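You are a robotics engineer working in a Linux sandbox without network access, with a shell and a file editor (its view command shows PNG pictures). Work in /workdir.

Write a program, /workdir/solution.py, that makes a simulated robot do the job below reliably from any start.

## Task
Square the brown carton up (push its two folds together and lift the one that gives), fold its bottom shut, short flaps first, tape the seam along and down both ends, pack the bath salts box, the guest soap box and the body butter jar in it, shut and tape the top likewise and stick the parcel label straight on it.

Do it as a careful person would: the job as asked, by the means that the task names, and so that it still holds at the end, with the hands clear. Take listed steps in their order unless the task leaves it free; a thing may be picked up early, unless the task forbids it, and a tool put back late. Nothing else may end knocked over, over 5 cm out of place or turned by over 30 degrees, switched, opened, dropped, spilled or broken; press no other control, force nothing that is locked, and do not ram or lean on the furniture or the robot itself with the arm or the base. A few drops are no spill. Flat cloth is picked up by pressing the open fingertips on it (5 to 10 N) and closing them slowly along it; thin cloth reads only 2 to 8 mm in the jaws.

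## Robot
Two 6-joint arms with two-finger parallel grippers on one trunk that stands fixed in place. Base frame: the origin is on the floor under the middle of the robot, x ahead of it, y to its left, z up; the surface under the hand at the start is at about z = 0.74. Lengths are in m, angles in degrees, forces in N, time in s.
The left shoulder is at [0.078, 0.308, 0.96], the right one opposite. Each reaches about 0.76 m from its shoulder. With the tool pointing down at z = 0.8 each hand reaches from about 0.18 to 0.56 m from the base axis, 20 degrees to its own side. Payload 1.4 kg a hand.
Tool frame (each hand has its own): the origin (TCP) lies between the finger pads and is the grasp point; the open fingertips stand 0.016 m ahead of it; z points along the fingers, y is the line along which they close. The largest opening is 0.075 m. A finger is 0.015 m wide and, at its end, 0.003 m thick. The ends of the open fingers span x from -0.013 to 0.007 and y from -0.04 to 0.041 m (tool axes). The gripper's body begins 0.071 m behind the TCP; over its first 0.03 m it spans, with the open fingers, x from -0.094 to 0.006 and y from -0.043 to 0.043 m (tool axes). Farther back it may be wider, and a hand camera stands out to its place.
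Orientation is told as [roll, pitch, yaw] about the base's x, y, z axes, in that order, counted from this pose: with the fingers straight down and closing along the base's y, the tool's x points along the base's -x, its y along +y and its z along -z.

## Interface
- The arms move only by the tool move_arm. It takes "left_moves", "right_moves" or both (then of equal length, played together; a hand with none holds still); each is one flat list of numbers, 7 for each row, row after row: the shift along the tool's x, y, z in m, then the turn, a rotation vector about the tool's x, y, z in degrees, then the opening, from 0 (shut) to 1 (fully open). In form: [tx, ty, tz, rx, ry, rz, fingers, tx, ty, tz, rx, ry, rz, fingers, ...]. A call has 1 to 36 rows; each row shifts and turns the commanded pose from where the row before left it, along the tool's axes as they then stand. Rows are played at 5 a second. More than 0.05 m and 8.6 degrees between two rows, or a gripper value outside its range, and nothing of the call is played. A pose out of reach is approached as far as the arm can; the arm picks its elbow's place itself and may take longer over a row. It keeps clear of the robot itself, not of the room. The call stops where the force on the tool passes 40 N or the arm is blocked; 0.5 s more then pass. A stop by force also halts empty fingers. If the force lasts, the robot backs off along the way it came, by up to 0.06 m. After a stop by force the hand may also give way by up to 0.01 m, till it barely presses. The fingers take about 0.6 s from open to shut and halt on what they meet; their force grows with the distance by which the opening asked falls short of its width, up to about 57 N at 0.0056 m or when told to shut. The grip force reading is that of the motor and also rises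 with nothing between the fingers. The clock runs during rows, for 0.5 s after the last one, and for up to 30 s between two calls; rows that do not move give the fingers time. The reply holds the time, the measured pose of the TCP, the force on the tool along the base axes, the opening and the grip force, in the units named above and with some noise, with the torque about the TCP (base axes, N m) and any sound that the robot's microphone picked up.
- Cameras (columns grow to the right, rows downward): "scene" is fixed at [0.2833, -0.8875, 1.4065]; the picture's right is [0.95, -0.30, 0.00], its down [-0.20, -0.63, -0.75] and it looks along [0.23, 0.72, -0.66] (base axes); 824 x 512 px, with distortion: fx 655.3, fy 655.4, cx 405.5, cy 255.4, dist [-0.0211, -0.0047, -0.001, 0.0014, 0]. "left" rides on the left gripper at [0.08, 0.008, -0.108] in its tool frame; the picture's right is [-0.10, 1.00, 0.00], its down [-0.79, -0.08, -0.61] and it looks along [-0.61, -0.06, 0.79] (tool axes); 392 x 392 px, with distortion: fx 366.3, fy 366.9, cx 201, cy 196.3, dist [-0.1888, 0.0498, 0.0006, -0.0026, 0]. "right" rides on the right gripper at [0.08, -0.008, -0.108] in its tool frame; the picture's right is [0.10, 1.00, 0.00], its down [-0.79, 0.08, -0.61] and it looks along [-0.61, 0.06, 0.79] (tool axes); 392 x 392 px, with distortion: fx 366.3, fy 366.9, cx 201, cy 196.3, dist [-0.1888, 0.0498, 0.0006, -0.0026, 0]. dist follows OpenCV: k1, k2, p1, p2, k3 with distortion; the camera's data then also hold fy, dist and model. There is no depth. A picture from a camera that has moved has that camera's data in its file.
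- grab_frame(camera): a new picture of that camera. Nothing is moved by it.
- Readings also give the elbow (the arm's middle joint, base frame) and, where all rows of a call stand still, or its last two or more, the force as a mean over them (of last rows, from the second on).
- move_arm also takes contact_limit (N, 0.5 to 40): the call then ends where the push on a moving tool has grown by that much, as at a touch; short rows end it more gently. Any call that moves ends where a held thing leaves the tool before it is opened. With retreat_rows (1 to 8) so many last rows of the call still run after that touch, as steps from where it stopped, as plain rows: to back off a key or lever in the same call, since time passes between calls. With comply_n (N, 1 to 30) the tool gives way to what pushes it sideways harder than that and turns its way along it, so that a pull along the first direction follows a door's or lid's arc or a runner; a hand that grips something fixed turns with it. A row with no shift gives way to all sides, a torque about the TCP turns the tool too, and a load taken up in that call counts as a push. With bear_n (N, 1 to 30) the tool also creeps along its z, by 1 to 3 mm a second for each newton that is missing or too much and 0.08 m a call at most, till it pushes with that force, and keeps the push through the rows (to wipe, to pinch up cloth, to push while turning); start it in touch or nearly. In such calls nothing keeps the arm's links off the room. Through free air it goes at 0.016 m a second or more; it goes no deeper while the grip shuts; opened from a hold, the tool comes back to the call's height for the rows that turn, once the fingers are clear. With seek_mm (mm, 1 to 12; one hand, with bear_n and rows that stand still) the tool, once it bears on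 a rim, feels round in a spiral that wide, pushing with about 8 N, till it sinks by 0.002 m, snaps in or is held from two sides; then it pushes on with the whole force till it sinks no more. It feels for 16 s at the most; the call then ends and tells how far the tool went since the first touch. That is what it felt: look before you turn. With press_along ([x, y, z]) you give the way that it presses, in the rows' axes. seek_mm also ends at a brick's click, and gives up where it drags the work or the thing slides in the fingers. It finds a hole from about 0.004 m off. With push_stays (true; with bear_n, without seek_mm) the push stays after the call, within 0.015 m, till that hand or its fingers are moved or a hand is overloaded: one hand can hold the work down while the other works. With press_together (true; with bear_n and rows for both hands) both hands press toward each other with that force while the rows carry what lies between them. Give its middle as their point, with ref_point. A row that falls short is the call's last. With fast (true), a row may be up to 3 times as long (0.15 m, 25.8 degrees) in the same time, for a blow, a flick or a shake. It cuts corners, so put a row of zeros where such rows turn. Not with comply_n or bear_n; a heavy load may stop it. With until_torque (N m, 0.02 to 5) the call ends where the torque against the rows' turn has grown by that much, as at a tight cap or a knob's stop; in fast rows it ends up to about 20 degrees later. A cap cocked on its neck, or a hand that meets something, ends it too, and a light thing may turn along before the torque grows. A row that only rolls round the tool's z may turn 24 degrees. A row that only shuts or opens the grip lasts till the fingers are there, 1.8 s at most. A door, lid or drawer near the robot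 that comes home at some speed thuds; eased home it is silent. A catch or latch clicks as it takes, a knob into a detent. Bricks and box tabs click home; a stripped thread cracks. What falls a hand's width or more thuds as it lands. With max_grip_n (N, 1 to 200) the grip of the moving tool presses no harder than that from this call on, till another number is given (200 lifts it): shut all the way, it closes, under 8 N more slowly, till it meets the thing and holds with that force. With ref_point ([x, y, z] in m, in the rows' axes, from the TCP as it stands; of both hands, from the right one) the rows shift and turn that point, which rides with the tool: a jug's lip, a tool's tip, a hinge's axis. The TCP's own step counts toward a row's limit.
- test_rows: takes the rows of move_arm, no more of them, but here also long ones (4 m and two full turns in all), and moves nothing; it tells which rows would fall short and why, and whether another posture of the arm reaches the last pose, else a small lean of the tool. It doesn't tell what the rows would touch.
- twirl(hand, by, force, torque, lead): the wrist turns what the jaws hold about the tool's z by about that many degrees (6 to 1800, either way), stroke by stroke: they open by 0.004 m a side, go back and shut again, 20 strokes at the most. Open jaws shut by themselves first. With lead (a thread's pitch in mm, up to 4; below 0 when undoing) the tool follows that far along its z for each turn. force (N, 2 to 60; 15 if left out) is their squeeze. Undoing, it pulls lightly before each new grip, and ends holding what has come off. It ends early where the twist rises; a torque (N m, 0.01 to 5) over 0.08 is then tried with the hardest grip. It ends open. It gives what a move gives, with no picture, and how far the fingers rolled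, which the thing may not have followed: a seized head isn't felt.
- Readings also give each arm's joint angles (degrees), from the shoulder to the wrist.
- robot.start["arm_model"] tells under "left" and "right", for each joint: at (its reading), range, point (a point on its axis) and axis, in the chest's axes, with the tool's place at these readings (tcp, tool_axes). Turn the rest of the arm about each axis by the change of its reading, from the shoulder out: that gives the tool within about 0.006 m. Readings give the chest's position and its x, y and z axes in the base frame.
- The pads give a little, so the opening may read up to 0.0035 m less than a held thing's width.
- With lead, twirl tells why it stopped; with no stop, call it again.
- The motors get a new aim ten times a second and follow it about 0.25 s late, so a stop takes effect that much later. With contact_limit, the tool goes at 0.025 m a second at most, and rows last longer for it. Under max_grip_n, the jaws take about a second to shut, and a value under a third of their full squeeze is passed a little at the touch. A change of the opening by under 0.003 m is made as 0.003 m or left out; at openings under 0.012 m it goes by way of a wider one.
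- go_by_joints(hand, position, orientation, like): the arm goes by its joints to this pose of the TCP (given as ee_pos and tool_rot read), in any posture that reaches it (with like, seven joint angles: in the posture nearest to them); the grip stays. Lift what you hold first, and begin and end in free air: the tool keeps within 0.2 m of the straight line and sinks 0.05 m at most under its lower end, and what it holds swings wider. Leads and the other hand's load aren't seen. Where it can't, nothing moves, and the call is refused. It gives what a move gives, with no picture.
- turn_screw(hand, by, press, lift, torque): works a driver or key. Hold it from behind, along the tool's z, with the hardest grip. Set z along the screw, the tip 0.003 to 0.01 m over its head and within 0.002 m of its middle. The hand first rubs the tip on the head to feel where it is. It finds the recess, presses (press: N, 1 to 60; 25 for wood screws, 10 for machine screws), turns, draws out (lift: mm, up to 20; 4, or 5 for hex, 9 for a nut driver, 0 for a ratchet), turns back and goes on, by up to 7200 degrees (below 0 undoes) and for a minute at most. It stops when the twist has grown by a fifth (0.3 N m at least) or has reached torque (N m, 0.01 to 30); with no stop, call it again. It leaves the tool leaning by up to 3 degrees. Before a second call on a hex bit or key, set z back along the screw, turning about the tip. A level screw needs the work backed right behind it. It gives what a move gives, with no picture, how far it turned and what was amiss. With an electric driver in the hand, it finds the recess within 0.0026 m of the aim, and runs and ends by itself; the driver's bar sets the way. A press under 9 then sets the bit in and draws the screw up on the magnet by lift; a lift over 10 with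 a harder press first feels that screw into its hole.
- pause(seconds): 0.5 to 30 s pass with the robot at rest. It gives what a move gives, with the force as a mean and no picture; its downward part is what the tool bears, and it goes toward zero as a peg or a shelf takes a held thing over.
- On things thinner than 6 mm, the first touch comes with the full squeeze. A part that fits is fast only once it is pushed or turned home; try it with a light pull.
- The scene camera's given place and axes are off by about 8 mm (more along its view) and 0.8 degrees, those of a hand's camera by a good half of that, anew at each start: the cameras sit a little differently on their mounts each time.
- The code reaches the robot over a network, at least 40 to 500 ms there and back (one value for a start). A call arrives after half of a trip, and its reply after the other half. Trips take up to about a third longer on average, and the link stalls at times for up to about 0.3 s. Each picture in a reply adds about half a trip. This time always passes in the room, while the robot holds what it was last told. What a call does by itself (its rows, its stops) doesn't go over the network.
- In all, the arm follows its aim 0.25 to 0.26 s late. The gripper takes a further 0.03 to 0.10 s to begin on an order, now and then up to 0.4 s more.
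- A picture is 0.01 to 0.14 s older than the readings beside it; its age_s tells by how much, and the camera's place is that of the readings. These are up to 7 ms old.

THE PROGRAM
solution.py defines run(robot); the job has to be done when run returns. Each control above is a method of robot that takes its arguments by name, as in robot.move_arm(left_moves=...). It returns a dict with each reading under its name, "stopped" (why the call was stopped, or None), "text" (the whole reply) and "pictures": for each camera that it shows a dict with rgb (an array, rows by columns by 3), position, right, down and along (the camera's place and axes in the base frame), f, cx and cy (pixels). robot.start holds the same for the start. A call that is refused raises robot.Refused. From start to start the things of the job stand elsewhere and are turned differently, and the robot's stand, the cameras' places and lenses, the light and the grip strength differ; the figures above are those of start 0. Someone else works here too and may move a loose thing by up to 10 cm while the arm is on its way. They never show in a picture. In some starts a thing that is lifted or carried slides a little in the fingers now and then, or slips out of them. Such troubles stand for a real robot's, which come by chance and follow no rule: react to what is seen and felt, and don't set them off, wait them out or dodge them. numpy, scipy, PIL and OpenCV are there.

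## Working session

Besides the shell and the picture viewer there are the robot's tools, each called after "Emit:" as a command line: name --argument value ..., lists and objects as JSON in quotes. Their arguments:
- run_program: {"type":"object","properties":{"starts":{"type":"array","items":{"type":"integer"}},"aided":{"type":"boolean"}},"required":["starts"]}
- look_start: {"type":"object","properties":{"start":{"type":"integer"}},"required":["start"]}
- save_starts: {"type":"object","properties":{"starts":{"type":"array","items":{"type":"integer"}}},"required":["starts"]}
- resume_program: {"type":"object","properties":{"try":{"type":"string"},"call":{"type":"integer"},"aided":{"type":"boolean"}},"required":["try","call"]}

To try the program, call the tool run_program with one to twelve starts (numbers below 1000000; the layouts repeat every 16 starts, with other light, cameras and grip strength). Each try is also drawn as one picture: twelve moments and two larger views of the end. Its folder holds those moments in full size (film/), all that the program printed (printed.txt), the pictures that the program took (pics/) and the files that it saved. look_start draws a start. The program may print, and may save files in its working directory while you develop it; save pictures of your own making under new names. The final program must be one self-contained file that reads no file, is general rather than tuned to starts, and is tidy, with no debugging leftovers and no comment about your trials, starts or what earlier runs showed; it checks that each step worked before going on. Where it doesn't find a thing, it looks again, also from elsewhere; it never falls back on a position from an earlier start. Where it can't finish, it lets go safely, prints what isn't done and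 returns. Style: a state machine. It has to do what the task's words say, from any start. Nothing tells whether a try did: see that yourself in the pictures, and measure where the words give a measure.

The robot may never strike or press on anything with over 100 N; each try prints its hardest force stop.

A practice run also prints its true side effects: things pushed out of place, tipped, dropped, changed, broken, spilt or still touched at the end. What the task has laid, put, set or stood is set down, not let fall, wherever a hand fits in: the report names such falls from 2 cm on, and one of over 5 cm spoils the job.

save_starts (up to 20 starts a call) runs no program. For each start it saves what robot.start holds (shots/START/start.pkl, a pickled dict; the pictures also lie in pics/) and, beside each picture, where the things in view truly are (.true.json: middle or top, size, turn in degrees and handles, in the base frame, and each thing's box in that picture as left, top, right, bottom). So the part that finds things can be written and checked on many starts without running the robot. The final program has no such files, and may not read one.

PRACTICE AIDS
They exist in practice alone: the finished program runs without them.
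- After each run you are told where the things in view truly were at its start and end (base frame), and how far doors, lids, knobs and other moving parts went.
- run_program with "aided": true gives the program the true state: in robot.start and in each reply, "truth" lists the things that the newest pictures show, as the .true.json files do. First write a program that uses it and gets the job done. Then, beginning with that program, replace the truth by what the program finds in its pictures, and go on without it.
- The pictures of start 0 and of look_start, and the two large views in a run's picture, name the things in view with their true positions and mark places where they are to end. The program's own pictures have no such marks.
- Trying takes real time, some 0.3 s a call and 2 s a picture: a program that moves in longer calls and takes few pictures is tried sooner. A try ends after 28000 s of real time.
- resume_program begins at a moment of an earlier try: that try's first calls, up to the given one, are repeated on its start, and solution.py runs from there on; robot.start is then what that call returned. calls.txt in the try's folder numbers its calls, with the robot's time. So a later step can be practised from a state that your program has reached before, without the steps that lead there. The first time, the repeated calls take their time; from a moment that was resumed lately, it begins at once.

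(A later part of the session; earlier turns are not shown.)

```bash
cd /workdir; cat p/h_square.py p/i_flaps.py
```

```text
# ---------------------------------------------------------------- squaring the carton and standing it up

FLAT_SIDE = np.array([0.006, 0.0, 0.016])


def pad(opening, finger):
    """The end of one finger's pad, in tool axes."""
    return np.array([0.0, finger * 0.0375 * opening, 0.016])


def square_up(bench):
    """Push the two folds together and lift the right one; then bend the tube past square, as it springs back.

    The flat carton opens only if the left fingertip's corner pushes near the table and the right finger overhangs.
    Past square that finger lies on the fold like a lid, so that the tube needs the left hand no longer.
    """
    hands, carton, boxes = bench.hands, bench.carton, bench.boxes('carton')
    left, right, u, away = hands.left, hands.right, carton.u, -carton.axes[:, 2]
    fold = carton.place - (LONG / 2 + 0.008) * u - 0.02 * away

    def stop(shift, force=0.0, weight=0.0, height=0.0, lean=0.55):
        wish = aim(lean * u + 0.4 * away - UP, x=0.15 * u - away)
        pose, = left.fit([fold + (shift - 0.004) * u + (floor + height) * UP], wish, boxes=boxes)
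        return left.pressing(pose, force * u - weight * UP)

    def push(angle, shift, force=0.0, height=0.0):
        overhang = np.interp(angle, (0, 30, 60, 90, 105, 120), (7, 19, 25, 45, 58, 66))
        face, depth = cosd(overhang) * u + sind(overhang) * UP, np.interp(angle, (0, 20, 45), (0.005, 0.011, 0.02))
        point = fold + (shift + LONG + SHORT * cosd(angle)) * u + (CARD + SHORT * sind(angle) + height) * UP + (0.004 + 0.3 * depth) * face
        wish = aim(sind(overhang - 8.5) * u + 0.3 * away - cosd(overhang - 8.5) * UP, x=-away)
        pose, = right.fit([point], wish, TIP - [0, 0, depth], boxes=boxes)
        return right.pressing(pose, -force * (cosd(overhang - 7) * u + sind(overhang - 7) * UP))

    def check(angle):
        diagonal = norm([LONG + SHORT * cosd(angle), SHORT * sind(angle)])
        log('gap', norm(left.tip() - right.tip()) - diagonal)
        if abs(norm(left.tip() - right.tip()) - diagonal - 0.004) > 0.016:
            raise Trouble('the carton does not open between the hands')

    start, floor = carton.skew if carton.skew > 8 else 1, 0.0
    hands.travel(left, [stop(0, height=height) for height in (0.1, 0.05)], bench.boxes())
    hands.travel(right, [push(start, 0.02, height=height) for height in (0.1, 0.05)], bench.boxes())
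    bench.confirm_carton(left, right)
    hands.move(stop(0, height=0.012), push(start, 0.02, height=0.015), step=0.015)
    hands.settle(left, right)
    for height in (0.004, 0.001, -0.0015, -0.004):
        hands.move(stop(0, height=height), push(start, 0.02), step=0.006)
        if left.force[2] > 10 or left.tip()[2] > TABLE + height + 0.004:
            break
    floor = np.clip(left.tip()[2] - TABLE - 0.001, -0.005, 0.008)
    hands.move([stop(0, 0, 5), stop(0, 4, 4)], [push(start, 0, 6), push(max(start, 8), 0, 11)], step=0.006)
    check(start)
    steps = [step for step in ((14, 14), (16, 22), (20, 28), (20, 28), (30, 22), (45, 9)) if step[0] > start + 4]
    if steps:
        hands.move([stop(0, max(force - 6, 6), 4 * (angle < 45)) for angle, force in steps],
                   [push(angle, 0, force) for angle, force in steps], step=0.008)
        check(42)
    steps = ((max(start, 60), 0, 0.002, 0.55), (78, 0, 0.028, 0.55), (85, 0.05, 0.028, 0.85), (100, 0.05, 0.024, 0.9), (112, 0.05, 0.022, 0.9))
    hands.move([stop(shift, 3, 0, height, lean) for _, shift, height, lean in steps],
               [push(angle, shift, 3) for angle, shift, *_ in steps], step=0.008)
    hands.move(left.backed(0.01 * UP - 0.02 * u, 0.1 * (UP - u), 0.2 * (UP - u) - 0.05 * away, boxes=boxes))
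    hands.move(right=[push(angle, 0.05, 2) for angle in (120, 130, 141)], step=0.008)
    hands.wait(2)
    hands.move(right=[push(angle, 0.05) for angle in (130, 115, 100)] + [push(95, 0.06, height=0.06)], step=0.012)
    bench.carton = Carton(*(carton.place + 0.05 * u)[:2], carton.yaw, 86, lying=True)


def stand_up(bench):
    """Pinch the upper flap at the near end, lift the lying tube by it, and tip it onto its far end.

    A hand that cannot be level so near its base wedges the flap with a soft grip, which shuts as the tube tilts.
    """
    hands, lying = bench.hands, bench.carton
    standing = Carton(*bench.work_place(0.155, nearest=0.38), -90, lying.skew, lower=lying.lower)
    boxes, tilts, leans, bite = bench.boxes('carton'), np.arange(0, 91, 7.5), np.arange(0, 101, 2.5), 0.04
    shares = np.minimum(1, tilts / 60)
    turns = np.array([[rot(share * wrap(-90 - lying.yaw) * UP) @ lying.axes @ rot([-a, 0, 0]) for a in leans] for share in shares])
    heel = np.array([0, TABLE - lying.middle[2], -DEEP / 2 - FLAP])
    first, last = lying.middle + lying.axes @ heel, standing.middle + standing.axes @ heel
    heels = first + shares[:, None] ** 1.6 * (last - first) + np.interp(tilts, (20, 40, 53, 60, 68), (0, 0.02, 0.02, 0.01, 0))[:, None] * UP
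    tubes = turns[np.arange(len(tilts)), np.searchsorted(leans, tilts)]
    spot = (lying.on_flap(2, 0, FLAP - bite) - lying.middle) @ lying.axes
    wedges, leads = np.radians(np.maximum(leans - tilts[:, None], 0) * (tilts[:, None] < 55)), np.clip((tilts - 30) / 6, 0, 5)
    widths = bite * np.sin(wedges) + CARD * np.cos(wedges)

    def plan(arm, along, slant, side):
        """How awkward this pinch is, and the hand's pose at each tilt of the tube."""
        axes = turns @ aim([-sind(slant), 0, -cosd(slant)], x=[side, 0, 0])
        places = heels + tubes @ (spot - heel + [along, 0, 0])
        places = places[:, None] - axes @ TIP + side * widths[..., None] / 2 * axes[..., 1]
        fine = arm.can(places, axes, 0.5, boxes)
        for back in (0, 0.05):
            fine[0] &= arm.can(places[0] - back * axes[0, :, :, 2], axes[0], 0.7, boxes + lying.panels())
        ahead = leans - (tilts + leads)[:, None]
        misfits = np.maximum(ahead, -2.5 * ahead) * np.where(tilts > 60, 0.4, 1)[:, None] + 1000 * ~fine
        poses = [(places[i, best], axes[i, best], widths[i, best] / 0.075) for i, best in enumerate(misfits.argmin(1))]
        jump = np.abs(np.diff([inverse(arm.side, p, R) for p, R, _ in poses], axis=0)).max()
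        cost = misfits.min(1).max() + misfits.min(1).mean() + 200 * abs(along) + 0.1 * abs(slant) + max(jump - 25, 0)
        return cost, arm, poses, (arm.name, along, slant, side, I(leans[misfits.argmin(1)]))

    cost, arm, poses, g = min((plan(arm, along, slant, side) for arm in (hands.left, hands.right) for along in (-0.02, 0, 0.02)
                               for slant in range(-48, 49, 8) for side in (1, -1)), key=lambda entry: entry[0])
    log('grasp', g, round(cost))
    if cost > 1000:
        raise Trouble('the lying carton is out of reach')
    p, R, opening = poses[0]
    opening, poses = min(opening + 0.3, 1), [(p, R, 0.0) for p, R, _ in poses]
    hands.travel(arm, [(p - 0.05 * R[:, 2], R, opening)], boxes + lying.panels())
    bench.confirm_carton(arm)
    hands.go(arm, (p, R, opening), step=0.015)
    hands.go(arm, poses[0], max_grip_n=8)
    for pose in poses[1:9]:
        with contextlib.suppress(Slipped):
            hands.go(arm, pose, step=0.012, max_grip_n=8 if arm.width > 0.012 else 200)
    if not 0.001 < arm.width < 0.012:
        raise Trouble('the flap is not between the fingers')
    hands.go(arm, [(None, None, 0.15)] + [(p, R, 0.35) for p, R, _ in poses[9:]], step=0.006, max_grip_n=200)
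    hands.go(arm, arm.backed(0.065 * UP, opening=0.55))
    bench.carton = standing


def carry(bench, axle, way, force):
    """Hold the end walls between two fingertips, which make an axle through this point, and take it along the way.

    The way has the axle's place, the carton's yaw and a time to stay there.
    """
    hands, carton, boxes = bench.hands, bench.carton, bench.boxes('carton')
    arms = (hands.left, hands.right)

    def hold(arm, point, yaw, force=0.0, gap=0.0, lift=0.0):
        inward, swept = arm.side * heading(yaw), Box(point, yaw, [LONG / 2 + CARD, 0.15, 0.15])
        wish = rot(-10 * heading(yaw)) @ aim(inward - UP, x=0.15 * inward - heading(yaw + 90))
        pose, = arm.fit([point - (LONG / 2 + CARD + 0.002 + gap) * inward + lift * UP], wish, FLAT_SIDE, boxes=boxes + [swept])
        return arm.pressing(pose, force * inward, FLAT_SIDE)

    def both(*steps, **options):
        hands.move(*([hold(arm, *step) for step in steps] for arm in arms), **options)

    start, end = (axle, carton.yaw), way[-1][:2]
    for arm in arms:
        hands.travel(arm, [hold(arm, *start, 0, 0.035, 0.1)], bench.boxes())
    bench.confirm_carton(*arms)
    both((*start, 0, 0.025, 0.02), (*start, 0, 0.015))
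    hands.settle(*arms)
    both(start, (*start, force), step=0.008)
    gap = norm(hands.left.tip(FLAT_SIDE) - hands.right.tip(FLAT_SIDE)) - LONG - 2 * CARD
    log('gap', gap)
    if abs(gap) > 0.025:
        raise Trouble('the carton is not between the hands')
    for point, yaw, seconds in way:
        both((point, yaw, force), step=0.01)
        if seconds:
            hands.wait(seconds)
    both(end, (*end, 0, 0.015), step=0.01)
    both((*end, 0, 0.04, 0.05), (*end, 0, 0.05, 0.11))


def shift(bench, place, yaw=-90):
    """Slide the standing carton, once it is braced by a shut end or by its folded flaps."""
    carton = bench.carton
    axle = carton.middle + 0.015 * UP
    carry(bench, axle, [(axle + share * (on_table(place) - carton.place), carton.yaw + share * wrap(yaw - carton.yaw), 0)
                        for share in (0.33, 0.67, 1)], 11 if carton.lower else 6)
    bench.carton = Carton(*place, yaw, carton.skew, carton.flaps, carton.lower)


def turn_over(bench, place):
    """Bring the taped end down. Lifted off its centre of mass, the carton rolls away from the robot by its own weight."""
    carton = bench.carton
    back, low, top, landing = (0.036, 0.0, 0.147, 0.087) if carton.lying else (0.016, 0.035, 0.168, 0.086)
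    axle = carton.middle - back * heading(carton.yaw + 90) - low * UP
    end = on_table(place) + [0 if carton.lying else back, 0, 0]
    hanging = end + [-0.06, 0, top]
    carry(bench, axle, [((axle + hanging) / 2, carton.yaw, 0), (hanging, -90, 5), (end + [-0.04, 0, 0.125], -90, 0),
                        (end + [-0.015, 0, 0.105], -90, 0), (end + landing * UP, -90, 0)], 9)
    bench.carton = Carton(*place, -90, lower=90)
# ---------------------------------------------------------------- folding the four flaps

def long_flaps(carton):
    """Room that the hands leave to the long flaps while these stand."""
    return [Box(carton.rim + side * 0.1 * carton.slant, carton.axes, [0.12, 0.017, 0.088]) for side in (-1, 1)]


def crease_short_flaps(bench):
    """Both hands push the short flaps in past level, which also squares the tube; they stay partly folded."""
    hands, carton = bench.hands, bench.carton
    u, v, boxes, opening = carton.u, carton.v, bench.boxes('carton') + long_flaps(carton), 0.6

    def path(arm, angles, lift=0.0):
        s = -arm.side
        return arm.fit([carton.rim + s * (0.122 - 0.062 * sind(a)) * u - 0.003 * v + (0.062 * cosd(a) + lift) * UP for a in angles],
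                       aim(0.35 * v - 0.45 * s * u - UP, -u), pad(opening, -s), opening, boxes, gap=0.008)

    for arm, flap in ((hands.left, 3), (hands.right, 1)):
        start = [carton.flaps[flap] - 20]
        hands.travel(arm, path(arm, start, 0.05) + path(arm, start), bench.boxes())
    bench.confirm_carton(hands.left, hands.right)
    for angles in ((0, 15, 30), (45, 60), (75, 90), (100, 110)):
        if angles[0] > min(carton.flaps[[1, 3]]) - 35:
            hands.move(path(hands.left, angles), path(hands.right, angles), step=0.01)
            log('lag', *(round(1000 * norm(arm.p - arm.goal[0])) for arm in (hands.left, hands.right)))
            if max(norm(arm.p - arm.goal[0]) for arm in (hands.left, hands.right)) > 0.024:
                raise Trouble('the short flaps jam')
    hands.wait(2)
    hands.move(*(path(arm, (90, 70, 50)) + path(arm, [30], 0.04) for arm in (hands.left, hands.right)))
    carton.skew, carton.flaps[[1, 3]] = 90, 60


def fold_far_flap(bench):
    """With both short flaps held down, on which it would jam, the right hand bends the far flap over them; the left goes on.

    The flap is as long as the fingers, so they shut at a lean and drawn back, else its edge catches in the palm.
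    """
    hands, carton = bench.hands, bench.carton
    left, right, u, v = hands.left, hands.right, carton.u, carton.v
    hinge, boxes = carton.rim + SHORT / 2 * carton.slant + 0.068 * u, bench.boxes('carton')

    def straddle(lean, before, back=0.0, opening=1.0):
        R = aim(sind(lean) * v - cosd(lean) * UP, x=u)
        return hinge - before * v - 0.004 * UP - R @ (pad(opening, 1) + [0, 0, back]), R, opening

    def pinch(lean, opening, back=0.012):
        R = aim(sind(lean) * v - cosd(lean) * UP, x=u)
        return hinge + 0.002 * (UP + v) - back * R[:, 2], R, opening

    lean = next((lean for lean in range(20, 40) if right.can(*straddle(lean, 0.01, 0.1), boxes)), 40)
    log('lean', lean)
    press = left.fit([carton.rim - along * u - 0.015 * v + height * UP for along, height in ((0.1, 0.1), (0.075, 0.05), (0.065, -0.004))],
                     aim(u + 0.2 * v - UP, v), boxes=boxes + long_flaps(carton), other=right.balls(straddle(lean, 0.02)))
    hands.travel(left, press[:1], bench.boxes())
    bench.confirm_carton(left)
    hands.move(press[1:], step=0.02)
    hands.settle(left)
    hands.travel(right, [straddle(lean, 0, 0.1)], boxes + carton.panels())
    hands.settle(right)
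    hands.move(right=[straddle(lean, 0.01, 0.05), straddle(lean, 0.02)], step=0.015)
    hands.move(right=straddle(40, 0.008), turn=5)
    bend = [right.pressing(straddle(lean, 0.003, 0, opening), -force * (UP + 0.3 * v))
            for lean, opening, force in ((40, 0.85, 1), (40, 0.7, 2.5), (40, 0.55, 3), (50, 0.55, 2.5))]
    for pose in bend + [pinch(50, opening, 0.018) for opening in (0.5, 0.3, 0.15, 0, 0)]:
        with contextlib.suppress(Slipped):
            hands.move(right=pose, turn=4)
    if right.width > 0.012:
        raise Trouble('the fingers do not shut on the far flap')
    hands.move(right=pinch(50, 0))
    hands.move(left.backed(0.05 * UP - 0.02 * u, 0.12 * UP - 0.08 * u))
    miss, along = right.p - right.goal[0], right.R[:, 2]
    bench.carton = Carton(*(carton.place + miss - along * miss[2] / along[2])[:2], carton.yaw, carton.skew, (0, 88, 50, 88), carton.lower)
    turn_flat(bench, 2, release=[pinch(50, 0.6)] * 2 + [pinch(48, 0.6, 0.06), pinch(42, 0.6, 0.12)])


def on_long_flap(carton, flap, angle, slant, opening=0.0, back=0.0):
    """The left hand's pose with its fingers round the left edge of a long flap that is folded by this angle."""
    middle, axes, _, depth = carton.wall(flap)
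    outward = (axes @ rot([angle, 0, 0]))[:, 2]
    R = aim(cosd(slant) * carton.u - sind(slant) * outward, x=-outward)
    point = middle + depth / 2 * UP + 0.058 * outward - (LONG / 2 - 0.027) * carton.u
    return point - R @ (TIP + [0, 0, back]), R, opening


def pinch_long_flap(bench, flap, later, alone=True):
    """Gives the fingers' slant, which is chosen to suit the later (carton, angle) too."""
    hands, left, carton, boxes = bench.hands, bench.hands.left, bench.carton, bench.boxes('carton')
    start, opening = carton.flaps[flap], 0.8 if alone else 0.5

    def lack(slant):
        poses = [on_long_flap(each, flap, angle, slant) for each, angle in later] + [on_long_flap(carton, flap, start, slant, back=0.05)]
        return sum(left.lacks(p, R, left.shape(0.5), boxes).sum() for p, R, _ in poses) + 0.1 * abs(slant - 15)

    slant = min(range(0, 46, 5), key=lack)
    hands.travel(left, [on_long_flap(carton, flap, start, slant, opening, 0.05)], boxes + carton.panels())
    (bench.confirm_carton if alone else hands.settle)(left)
    hands.move(on_long_flap(carton, flap, start, slant, opening), step=0.015)
    hands.move((None, None, 0.0), max_grip_n=200)
    if not 0.001 < left.width < 0.008:
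        raise Trouble('the long flap is not between the fingers')
    return slant


def lead(bench, way, dislikes, lift=0.0, press=0.0):
    """Pinch a flap from above and take it along as it is in the cartons of the way; flaps are the likelier the less disliked."""
    hands, carton, boxes = bench.hands, bench.carton, bench.boxes('carton')

    def pinch(each, flap, slant, side, opening=0.0, back=0.0):
        along, _, outward = (each.wall(flap)[1] @ rot([each.flaps[flap], 0, 0])).T
        R = aim(sind(slant) * along - cosd(slant) * outward, x=side * along)
        return each.on_flap(flap, each.flaps[flap], FLAP - 0.03 + back) - R @ TIP, R, opening

    def ease(choice):
        arm, flap, slant, side = choice
        return min(0.025, *(arm.margin(*pinch(each, flap, slant, side, 0, back)[:2], hand_balls(0.6, False), boxes + each.panels())
                            for each in way[::2] for back in (0, 0.05))) - 0.0001 * abs(slant) - dislikes[flap]

    arm, *grip = max(itertools.product((hands.left, hands.right), dislikes, range(-45, 46, 15), (1, -1)), key=ease)
    log('lead', arm.name, grip, round(1000 * ease((arm, *grip))))
    hands.travel(arm, [pinch(carton, *grip, 0.6, 0.05)], boxes + carton.panels())
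    bench.confirm_carton(arm)
    hands.go(arm, pinch(carton, *grip, 0.6), step=0.015)
    hands.go(arm, (None, None, 0.0), max_grip_n=200)
    if not 0.001 < arm.width < 0.008:
        raise Trouble('the flap is not between the fingers')
    hands.go(arm, [arm.pressing(pinch(each, *grip, 0, lift), -press * UP) for each in way], step=0.012, turn=4)
    hands.go(arm, pinch(way[-1], *grip))
    bench.carton = way[-1]
    hands.settle(arm)
    hands.go(arm, [pinch(way[-1], *grip, 0.6, back) for back in (0, 0, 0.05)], step=0.015)


def drag(bench, place):
    """Slide the open tube by the flap that faces its way; between two hands, or pulled along a wall, it would fold up."""
    carton = bench.carton
    move, turn = np.append(place - carton.place[:2], 0), wrap(-90 - carton.yaw, 180)
    way = [Carton(*(carton.place + share * move)[:2], carton.yaw + share * turn, carton.skew, carton.flaps, carton.lower)
           for share in np.linspace(0, 1, 5)]
    lead(bench, way, {flap: 0.003 * (flap % 2) + 0.1 * abs(move @ carton.wall(flap)[1][:, 0]) for flap in range(4)}, lift=0.006)


def spread(bench, flap):
    """Bend a long flap outward, as the short ones jam on it if it leans in at all."""
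    carton = bench.carton
    way = [Carton(*carton.place[:2], carton.yaw, carton.skew, np.where(np.arange(4) == flap, angle, carton.flaps), carton.lower)
           for angle in (carton.flaps[flap], -12, -23, -23, -5)]
    lead(bench, way, {flap: 0}, press=6)


def turn_flat(bench, flap, release=None):
    """The left hand pinches a long flap, turns it almost flat about its crease and lets it spring back."""
    hands, left, carton, start = bench.hands, bench.hands.left, bench.carton, bench.carton.flaps[flap]
    slant = pinch_long_flap(bench, flap, [(carton, angle) for angle in np.linspace(start, 85, 7)], alone=not release)

    def pinch(angle, press=0.0, opening=0.0, back=0.0):
        return left.pressing(on_long_flap(carton, flap, angle, slant, opening, back), -press * UP)

    hands.move(pinch(start, 5))
    if release:
        hands.move(right=release)
    for angle in np.linspace(start, 86, 2 + int(86 - start) // 12)[1:]:
        hands.move(pinch(angle, 5), turn=5)
    hands.wait(2)
    hands.move([pinch(angle, (angle - 46) / 6) for angle in (70, 58, 46)])
    hands.move([pinch(46, 0, 0.4, back) for back in (0, 0, 0.05)], step=0.015)
    carton.flaps[flap] = 46


def hold_shut(bench):
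    """The left hand's open fingers press both creased long flaps flat, and stay on them."""
    hands, left, carton, boxes = bench.hands, bench.hands.left, bench.carton, bench.boxes('carton')

    def fork(height, force=0.0):
        between = FLAP / 2 * (sind(carton.flaps[0]) - sind(carton.flaps[2])) * (height > 0.04)
        pose, = left.fit([carton.rim - 0.08 * carton.u + between * carton.v + height * UP], aim(carton.u - UP, carton.v), TIP, 1.0, boxes)
        return left.pressing(pose, -force * UP)

    hands.travel(left, [fork(0.12), fork(0.085)], boxes + carton.panels())
    bench.confirm_carton(left)
    hands.move([fork(0.05), fork(0.03, 2), fork(0.005, 10), fork(0.002, 16)], step=0.008)
    log('fork', left.tip()[2] - carton.rim[2])
    held, support, share = find_carton(bench.eyes.glance(left), Carton(*carton.place[:2], carton.yaw, 90, [90] * 4, carton.lower), 0.04, (-6, 0, 6))
    log('HELD', cstr(held), round(support), round(share, 2), true_miss(bench, 'carton', held), 'was', true_miss(bench, 'carton', carton)[:20])
```

```bash
cd /workdir; cat p/j_tape.py p/k_pack.py p/l_label.py
```

```text
# ---------------------------------------------------------------- taping

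GUN_BALLS = np.array([(0.11, 0.015, 0, 0.05), (0.1244, 0.027, 0, 0.06), (0.18, -0.015, 0, 0.03), (*ROLLER, 0.028), (-0.05, 0, 0, 0.022)])
GUN_WEIGHT, ROLLER_PRESS = 6.0, 8.0
SPIN = -15


def gun_grip(backward):
    """The tool's pose in the gun's axes. Only with the camera toward the roller can the wrist hold the gun upright."""
    return np.array([0.04, 0, -0.003]), aim([sind(22), 0, -cosd(22)], x=[1 if backward else -1, 0, 0])


def on_gun(place, grip, height=0.0, opening=0.0):
    """The hand's pose with this grip on the gun as it lies at the place."""
    axes = rot(place[2] * UP)
    return on_table(place, GUN_HEIGHT + height) + axes @ grip[0], axes @ grip[1], opening


def hold_gun(bench, grip):
    bench.grip = grip
    bench.hands.right.load = np.column_stack([(GUN_BALLS[:, :3] - grip[0]) @ grip[1], GUN_BALLS[:, 3]])
    bench.hands.right.weight = GUN_WEIGHT


def pick_gun(bench, backward):
    hands, right, place, grip = bench.hands, bench.hands.right, bench.places['gun'], gun_grip(backward)
    hands.travel(right, [on_gun(place, grip, height, 0.7) for height in (0.09, 0.05)], bench.boxes())
    hands.settle(right)
    bench.confirm('gun', right)
    hands.move(right=on_gun(place, grip, 0, 0.7), step=0.015)
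    hands.move(right=on_gun(place, grip), max_grip_n=200)
    log('gunwidth', right.width)
    if not 0.017 < right.width < 0.027:
        raise Trouble("the gun's handle is not between the fingers")
    hold_gun(bench, grip)
    right.holds = ('gun', bench.places.pop('gun'))
    hands.move(right=on_gun(place, grip, 0.06), step=0.015)


def put_gun(bench, place):
    hands, right, grip = bench.hands, bench.hands.right, bench.grip
    hands.travel(right, [on_gun(place, grip, 0.06)], bench.boxes())
    hands.settle(right)
    hands.move(right=[on_gun(place, grip, height) for height in (0.02, 0.002)], step=0.008)
    right.load, right.weight, right.holds = right.load[:0], 0.0, None
    bench.places['gun'], bench.grip = place, None
    hands.move(right=[on_gun(place, grip)] * 2 + [on_gun(place, grip, 0, 0.7)] * 3 + [on_gun(place, grip, 0.09, 0.7)])


def gun_rest(bench):
    """The place next to its own where the gun can be taken with the camera toward the roller."""
    home, hub = bench.homes['gun'], GUN_BALLS[1, :3]
    middle = on_table(home) + rot(home[2] * UP) @ hub
    middle[0] = max(min(middle[0] - 0.02, 0.47), bench.homes['tray'][0] - 0.04)
    places = [np.array([*(middle - rot(yaw * UP) @ hub)[:2], yaw]) for yaw in range(0, 61, 3)]
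    return min(places, key=lambda place: 0.1 * abs(place[2] - home[2]) + sum(
        bench.hands.right.lacks(*on_gun(place + [0, 0, -4], gun_grip(True), height)[:2], hand_balls(0.7, False), []).sum()
        for height in (0, 0.09)))


def at_seam(bench, along, height, lean, force=np.zeros(3), aside=0.0):
    """The hand's pose with the gun's roller at this place in the seam's plane, pushing with this force."""
    carton, (p, R) = bench.carton, bench.grip
    axes = aim(-carton.v, x=-sind(lean) * carton.u - cosd(lean) * UP)
    pose = carton.rim + along * carton.u + aside * carton.v + height * UP + axes @ (p - ROLLER), axes @ R, 0.0
    return bench.hands.right.pressing(pose, force, (ROLLER - p) @ R)


def bring_gun(bench):
    bench.hands.travel(bench.hands.right, [at_seam(bench, 0.19, 0.0, 40)], bench.boxes())
    bench.hands.settle(bench.hands.right)


def lay_strip(bench):
    """Roll the tape up the right end, over the edge and along the seam past its middle; there the blade cuts it.

    The soft wrist makes the roller jump as it passes the edge, so it is eased over and then brought back to the edge.
    """
    hands, right, carton = bench.hands, bench.hands.right, bench.carton
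    wall, top, low = LONG / 2 + CARD + ROLLER_RADIUS, CARD / 2 + ROLLER_RADIUS, -0.05 if carton.lower else -0.06
    offset = np.zeros(2)

    def roll(along, height, lean, push=0.0, press=0.0):
        """Gives where the roller has got to."""
        hands.move(right=at_seam(bench, along + offset[0], height, lean, -push * carton.u - press * UP, offset[1]), step=0.007, turn=4)
        roller = (right.tip((ROLLER - bench.grip[0]) @ bench.grip[1]) - carton.rim) @ carton.axes
        offset[1] -= 0.5 * roller[1] * (max(push, press) > 5)
        log('   roller', I(roller * 1000), true_roller(bench), round(press, 1))
        return roller

    hands.move(right=[at_seam(bench, wall + gap, low, 45) for gap in (0.04, 0.015)], step=0.02)
    hands.settle(right)
    offset[0] = np.clip(roll(wall, low, 45, 6.5)[0] - wall, -0.012, 0.012)
    for height in (-0.035, -0.015):
        roll(wall, height, 44, 6)
    for height in np.arange(-0.004, 0.025, 0.004):
        if roll(wall, height, 42, 4.5)[0] < wall + offset[0] - 0.014:
            break
    else:
        raise Trouble('the roller does not pass the edge')
    roll(0.108, top, 38, 0, 2)
    press = 7
    for along, lean in ((0.108, 32), (0.1, 28), (0.08, 25), (0.04, 22), (0, 20), (-0.04, 20)):
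        if roll(along, top, lean, along < 0.1, press)[2] < top - 0.012:
            raise Trouble('the roller has slipped off the edge')
        press = np.clip(press + 0.7 * (ROLLER_PRESS - GUN_WEIGHT - right.force[2]), 7, 14)
    hands.move(right=[at_seam(bench, along, top + height, lean) for along, height, lean in
                      ((-0.045, 0.012, 35), (-0.05, 0.035, 55), (-0.04, 0.1, 45))], step=0.012, turn=5)
    bench.carton = Carton(*carton.place[:2], carton.yaw, 90, [90] * 4, carton.lower)


def let_go(bench):
    left = bench.hands.left
    bench.hands.move(left.backed(0.03 * UP - 0.01 * bench.carton.u, 0.09 * UP - 0.05 * bench.carton.u))


def spin(bench, place):
    """Two fingertips on opposite walls, at opposite ends, turn the shut carton clockwise: half a turn takes two goes."""
    hands, carton, boxes = bench.hands, bench.carton, bench.boxes('carton')
    left, right, bulk = hands.left, hands.right, carton.bulk()
    crosswise = abs(wrap(carton.yaw, 180)) > 55
    length, width = (LONG / 2, SHORT / 2) if crosswise else (SHORT / 2, LONG / 2)
    start = 90 + wrap(carton.yaw + 90 * crosswise, 180)
    turn = SPIN * crosswise - start

    def tip(arm, share, gap, lift=0.0):
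        middle, yaw = carton.rim + share * (on_table(place) - carton.place), start + share * turn
        point = middle + arm.side * ((length - 0.028) * heading(yaw) + (width + CARD + gap) * heading(yaw + 90))
        body = Box(bulk.centre + middle - carton.rim, rot(share * turn * UP) @ bulk.axes, bulk.half)
        if arm is right:
            wish, offset, other = aim(-UP, x=heading(yaw + 90)), FLAT_SIDE, None
        else:
            wish, offset = aim(heading(yaw / 3 - 68) - 0.8 * UP, x=-UP), TIP
            other = right.balls(tip(right, share, gap, lift * share))
        return arm.fit([point + (lift - 0.025) * UP], wish, offset, boxes=boxes + [body], other=other, gap=0.008)[0]

    for arm in (right, left):
        hands.travel(arm, [tip(arm, 0, 0.025, 0.06)], bench.boxes())
    bench.confirm_carton(left, right)
    hands.move(tip(left, 0, 0.018), tip(right, 0, 0.018))
    hands.settle(left, right)
    hands.move(*([tip(arm, share, 0) for share in np.linspace(0, 1, 10)] for arm in (left, right)), step=0.012)
    hands.move(*([tip(arm, 1, 0.018), tip(arm, 1, 0.03, 0.07)] for arm in (left, right)), step=0.02)
    bench.carton = Carton(*place, wrap(carton.yaw + turn + 60, 180) - 60, 90, carton.flaps, carton.lower)


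# ---------------------------------------------------------------- packing

SLOTS = {'salts': (0.0, 0.036), 'soap': (-0.044, -0.034), 'jar': (0.044, -0.034)}
SLANTS = np.arange(-35, 36, 5)
ITEM_GRIPS = np.array([aim([sind(slant), 0, -cosd(slant)], x=[1, 0, 0]) for slant in SLANTS])


def grip_height(name):
    return SIZES[name][2] / 2 + 0.008


def item_balls(name):
    """Balls that fill an item, in its own axes from the grip point; the first is its middle."""
    length, width, height = SIZES[name]
    return np.array([(x * (length - height) / 2, y * (width - height) / 2, -0.008, height / 2)
                     for x, y in ((0, 0), (1, 1), (1, -1), (-1, 1), (-1, -1))])


def over_item(name, places, lift=0.0):
    """For each of the item's places: the hand's place, and its axes for each grip."""
    points = np.array([on_table(place, TRAY_FLOOR - TABLE + grip_height(name) + lift) for place in places])
    return points[:, None], np.array([rot(place[2] * UP) for place in places])[:, None] @ ITEM_GRIPS


def reach_margins(bench, arm, name, places):
    hand, boxes = hand_balls(1.0) + [0, 0, 0, -0.004], bench.boxes(name)
    return np.minimum(*(arm.margin(*over_item(name, places, lift), hand, boxes) for lift in (0, 0.06))).clip(max=0.016)


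def ways_to_take(bench, arm, name):
    """For each grip: the margin that the arm has at best, and the yaw for it. The fingers turn a box that is a little askew."""
    turns = np.arange(0, 360, 6)
    askew = np.abs(wrap(turns, 180)) * (name != 'jar')
    places = bench.places[name] + turns[askew < 15, None] * UP
    margins = reach_margins(bench, arm, name, places) - 0.0003 * askew[askew < 15, None]
    rolls = inverse(arm.side, on_table(places[0]), np.array([rot(yaw * UP) @ ITEM_GRIPS[0] for yaw in places[:, 2]]))[:, 5]
    return margins.max(0), places[(margins - 1e-6 * np.abs(rolls)[:, None]).argmax(0), 2]


def surroundings(carton):
    """All that lies outside the open carton's walls and flaps."""
    return [Box(middle + 0.048 * axes[:, 1] + FLAP / 2 * UP, axes, [0.2, 0.05, (depth + FLAP) / 2])
            for middle, axes, _, depth in map(carton.wall, range(4))]


def packing_poses(bench, name):
    """For each grip: the room that the hand has at best in the carton, and that pose."""
    carton, (along, across) = bench.carton, SLOTS[name]
    leans, sides = np.repeat(np.arange(-6, 19, 3), 2), np.tile([0, 180], 9)
    axes = np.array([rot(lean * carton.u) @ rot((carton.yaw + side) * UP) for lean, side in zip(leans, sides)])[:, None] @ ITEM_GRIPS
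    points = carton.place + along * carton.u + across * carton.v + np.outer(2 * CARD + grip_height(name) + 0.0004 * abs(leans), UP)
    rooms = bench.hands.right.margin(points[:, None], axes, hand_balls(0.3, tips=False), surroundings(carton)).clip(max=0.014)
    rooms -= 0.0004 * abs(leans - 150 * across)[:, None]
    return rooms.max(0), [(points[best], axes[best, i]) for i, best in enumerate(rooms.argmax(0))]


def take_item(bench, arm, name, yaw, grip):
    hands, (points, axes) = bench.hands, over_item(name, [(*bench.places[name][:2], yaw)])
    pose = (points[0, 0], axes[0, grip], 1.0)
    hands.travel(arm, [raised(pose, 0.06), raised(pose, 0.04)], bench.boxes())
    hands.settle(arm)
    bench.confirm(name, arm)
    hands.go(arm, pose, step=0.012)
    hands.go(arm, (None, None, 0.0), max_grip_n=20)
    log('width', arm.width)
    if abs(arm.width - SIZES[name][1] + 0.002) > 0.006:
        raise Trouble('the ' + name + ' is not between the fingers')
    balls = item_balls(name)
    arm.load, arm.weight = np.column_stack([balls[:, :3] @ ITEM_GRIPS[grip], balls[:, 3]]), 1.5
    arm.holds = (name, bench.places.pop(name), arm.goal)
    hands.go(arm, raised(arm.goal, 0.06), step=0.015)


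def set_down(bench, arm, name, way):
    """Lower the item along the way, let go, and come back."""
    hands, opening = bench.hands, (SIZES[name][1] + 0.01) / 0.075
    hands.travel(arm, way[:1], bench.boxes())
    hands.go(arm, way[1:-1], step=0.02)
    hands.settle(arm)
    hands.go(arm, raised(way[-1], -0.004), step=0.008)
    arm.load, arm.weight, arm.holds = arm.load[:0], 0.0, None
    hands.go(arm, [(*way[-1][:2], opening)] * 3 + [(p, R, opening) for p, R, _ in way[-2::-1]], step=0.02, max_grip_n=200)


def hand_over(bench, name, grips, least):
    """The left hand sets the item on or beside the tray, if the right one can take it there by one of the grips, with this margin."""
    left, right, tray = bench.hands.left, bench.hands.right, bench.places['tray']
    spots = np.array([(tray[0] + x, tray[1] + y, yaw) for x in np.arange(-0.07, 0.03, 0.015) for y in np.arange(-0.22, 0.08, 0.015)
                      for yaw in range(0, 360, 15)])
    corners = np.array([on_table(spot, 0.02) + item_balls(name)[:, :3] @ rot(spot[2] * UP).T for spot in spots])
    beside, radius = Box(on_table(tray), tray[2], [0.1, 0.105, 1]).distance(corners), SIZES[name][2] / 2 + 0.008
    flat = (beside.max(1) < -radius) | (beside.min(1) > radius + 0.01) & (corners[..., 0].min(1) > tray[0] - 0.11 + radius)
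    spots = spots[flat & (np.min([box.distance(corners).min(1) for box in bench.boxes(name, 'tray')], 0) > radius + 0.012)]
    if not len(spots):
        return False
    takes, yaws = ways_to_take(bench, left, name)
    retakes = np.max([reach_margins(bench, right, name, spots + turn * UP)[:, grips] for turn in (0, 180)], (0, 2))[:, None]
    scores = np.minimum(np.minimum(takes, reach_margins(bench, left, name, spots)), retakes) + 0.1 * retakes
    scores -= 8e-5 * abs(SLANTS) + 1e-5 * abs(wrap(spots[:, 2:] - yaws)) + 0.003 * spots[:, 1:2]
    spot, grip = np.unravel_index(scores.argmax(), scores.shape)
    log('relay', name, I(spots[spot] * [1000, 1000, 1]), SLANTS[grip], round(scores.max() * 1000))
    if scores.max() < least:
        return False
    take_item(bench, left, name, yaws[grip], grip)
    points, axes = over_item(name, [spots[spot]])
    set_down(bench, left, name, [(points[0, 0] + height * UP, axes[0, grip], 0.0) for height in (0.06, 0.015, 0)])
    bench.places[name] = spots[spot]
    return True


def pack(bench, name):
    """Set the item in the carton, or first within the right hand's reach; False if neither can be done."""
    right, carton = bench.hands.right, bench.carton
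    (rooms, poses), (takes, yaws) = packing_poses(bench, name), ways_to_take(bench, right, name)
    grips = rooms > rooms.max() - 0.004
    scores = np.where(grips, takes + 0.5 * (rooms - rooms.max()), -1)
    log('rooms', name, I(rooms * 1000), I(rotvec(poses[scores.argmax()][1] @ ITEM_GRIPS[scores.argmax()].T)), 'direct', round(scores.max() * 1000))
    if scores.max() < 0.005 and hand_over(bench, name, grips, max(0, scores.max() + 0.004)):
        return True
    if scores.max() < 0:
        return False
    grip = scores.argmax()
    take_item(bench, right, name, yaws[grip], grip)
    p, R = poses[grip]
    inward = -carton.v * ((p - carton.place) @ carton.v)
    steps = ((0.21, 0.8), (0.17, 0.7), (0.13, 0.6), (0.09, 0.4), (0.055, 0))
    way = right.fit([p + height * UP + share * inward for height, share in steps], R, np.zeros(3), 0.5, surroundings(carton), gap=0.008)
    set_down(bench, right, name, [(p, R, 0.0) for p, R, _ in way] + [(p + 0.015 * UP, R, 0.0), (p, R, 0.0)])
    bench.places[name] = np.array([*p[:2], carton.yaw])
    return True


# ---------------------------------------------------------------- the label

BITE, LABEL_ASIDE = 0.016, -0.036
LAYING = ((-0.04, 0.11, 20), (-0.04, 0.065, 20), (-0.042, 0.055, 20), (-0.048, 0.04, 22), (-0.053, 0.025, 25), (-0.056, 0.012, 28))


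def pinching_label(edge, ahead, pitch, side, opening=0.0):
    """The left hand's pose with its fingers above and below the label's edge, the camera to this side."""
    R = aim(cosd(pitch) * ahead - sind(pitch) * UP, x=side * cross(UP, ahead))
    return edge + BITE * ahead - R @ TIP, R, opening


def hanging_label(edge, yaw, pitch, droop):
    slopes = pitch + droop * (1 - np.linspace(1, 0, 7) ** 3)
    line = edge + np.cumsum([0 * UP] + [cosd(a) * heading(yaw) - sind(a) * UP for a in slopes], 0) * LABEL[0] / 7
    aside = LABEL[1] / 2 * heading(yaw + 90)
    return Shape(chain([*(line + aside), *(line - aside)[::-1]]), [], [('white', line[2:-1] + side * aside) for side in (-0.87, 0.87)])


def label_spot(carton, along=0.0, height=0.0):
    return carton.rim + along * carton.u + LABEL_ASIDE * carton.v + (CARD / 2 + height) * UP


def take_label(bench):
    """Pinch the label's free end and peel it off, with a grip that serves for laying it too."""
    hands, left, carton, place = bench.hands, bench.hands.left, bench.carton, bench.places['label']
    ahead, boxes = heading(place[2]), bench.boxes('label', 'carton')
    edge = on_table(place, LABEL_HEIGHT - TABLE) - LABEL[0] / 2 * ahead

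    def at(pitch, side, back, up=0.0, opening=0.0):
        return pinching_label(edge - back * ahead + up * UP, ahead, pitch, side, opening)

    def ease(way):
        poses = [at(*way, 0.04), at(*way, 0), at(*way, 0.05, 0.1)]
        poses += [pinching_label(label_spot(carton, *step[:2]), carton.u, step[2], way[1]) for step in LAYING]
        return min(0.02, *(left.margin(p, R, hand_balls(0.45, False), boxes) for p, R, _ in poses)) - 0.0002 * abs(way[0] - 6)

    way = max(((pitch, side) for pitch in range(0, 36, 5) for side in (1, -1)), key=ease)
    log('pitch', way, ease(way))
    hands.travel(left, [at(*way, 0.04, 0.07, 1.0)], bench.boxes())
    hands.settle(left)
    bench.confirm('label', left)
    hands.move([at(*way, 0.04, 0.03, 0.45), at(*way, 0.03, 0, 0.45)], step=0.015)
    hands.settle(left)
    hands.move(at(*way, 0, 0, 0.45), step=0.01)
    hands.settle(left)
    hands.move(at(*way, 0), max_grip_n=200)
    hands.move([at(*way, *step) for step in ((0, 0.01), (0.005, 0.025), (0.015, 0.045), (0.03, 0.07), (0.05, 0.1))], step=0.008)
    left.load, left.holds = np.array([(0, 0, 0.06, 0.04), (0, 0.03, 0.08, 0.03), (0, -0.03, 0.08, 0.03)]), ('label', way[1])


def dab(bench, alongs, opening=0.0, other=None):
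    """The right fingertips press on the label at these places."""
    hands, right, carton = bench.hands, bench.hands.right, bench.carton

    def finger(along, height, force=0.0):
        pose, = right.fit([label_spot(carton, along, height)], aim(-0.35 * carton.u - UP, carton.v), TIP, opening,
                          bench.boxes('carton'), other=other)
        return right.pressing(pose, -force * UP)

    hands.travel(right, [finger(alongs[0] + 0.02, 0.07)], bench.boxes())
    hands.settle(right)
    for along in alongs:
        hands.move(right=[finger(along, 0.015), finger(along, 0), finger(along, 0, 5), finger(along, 0, 5)], step=0.01)
        if other is None:
            hands.move(right=finger(along, 0.015), step=0.01)


def lay_label(bench):
    """Line the hanging label up with the seam, and lower it till its free end sticks; that end is held as the fingers let go."""
    hands, left, right, carton, side = bench.hands, bench.hands.left, bench.hands.right, bench.carton, bench.hands.left.holds[1]
    shift, yaw = np.zeros(3), carton.yaw

    def hold(along, height, pitch, opening=0.0):
        return pinching_label(label_spot(carton, along, height) + shift, heading(yaw), pitch, side, opening)

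    hands.travel(left, [hold(*LAYING[0])], bench.boxes())
    hands.settle(left)
    edge, pitch = label_spot(carton, *LAYING[0][:2]), LAYING[0][2]
    for _ in range(3):
        views = bench.eyes.look(edge + 0.06 * carton.u, bench.boxes(), (right,), spread=(0.04, 0.05, 0.02), distances=(0.25, 0.4))
        found, *quality = locate(lambda x: hanging_label([*x[:2], edge[2]], x[2], pitch, x[3]), views, edge, 0.025,
                                 [(yaw + turn, droop) for turn in range(-18, 19, 3) for droop in (10, 20, 30)], (0.01, 0.01, 8, 10), 0.004)
        log('HANG', I((found[:2] - edge[:2]) * 1000), I([found[2] - yaw, found[3]]), np.round(quality, 2), true_label(bench))
        if plain(*quality):
            break
    else:
        left.load, left.holds = left.load[:0], None
        raise Trouble('the label is not in the fingers')
    shift[:2], yaw = edge[:2] - found[:2], 2 * yaw - found[2]
    hands.move([hold(*step) for step in LAYING[:2]], step=0.008)
    hands.settle(left)
    log('OVER', true_label(bench))
    left.load, left.holds = left.load[:0], None
    hands.move([hold(*step) for step in LAYING[2:]], step=0.008)
    dab(bench, [0.043], other=left.balls())
    hands.move([hold(*LAYING[-1], 0.15)] * 2, step=0.008)
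    hands.move(left.backed(*(-back * carton.u + up * UP for back, up in ((0.01, 0), (0.024, 0.002), (0.04, 0.015), (0.08, 0.06)))), step=0.008)
    hands.move(right=right.backed(0.02 * UP, 0.07 * UP), step=0.015)


def press_label(bench):
    dab(bench, np.linspace(0.048, -0.048, 9))
    dab(bench, np.linspace(-0.048, 0.048, 5), 0.7)
    bench.hands.move(right=bench.hands.right.backed(0.07 * UP))
```

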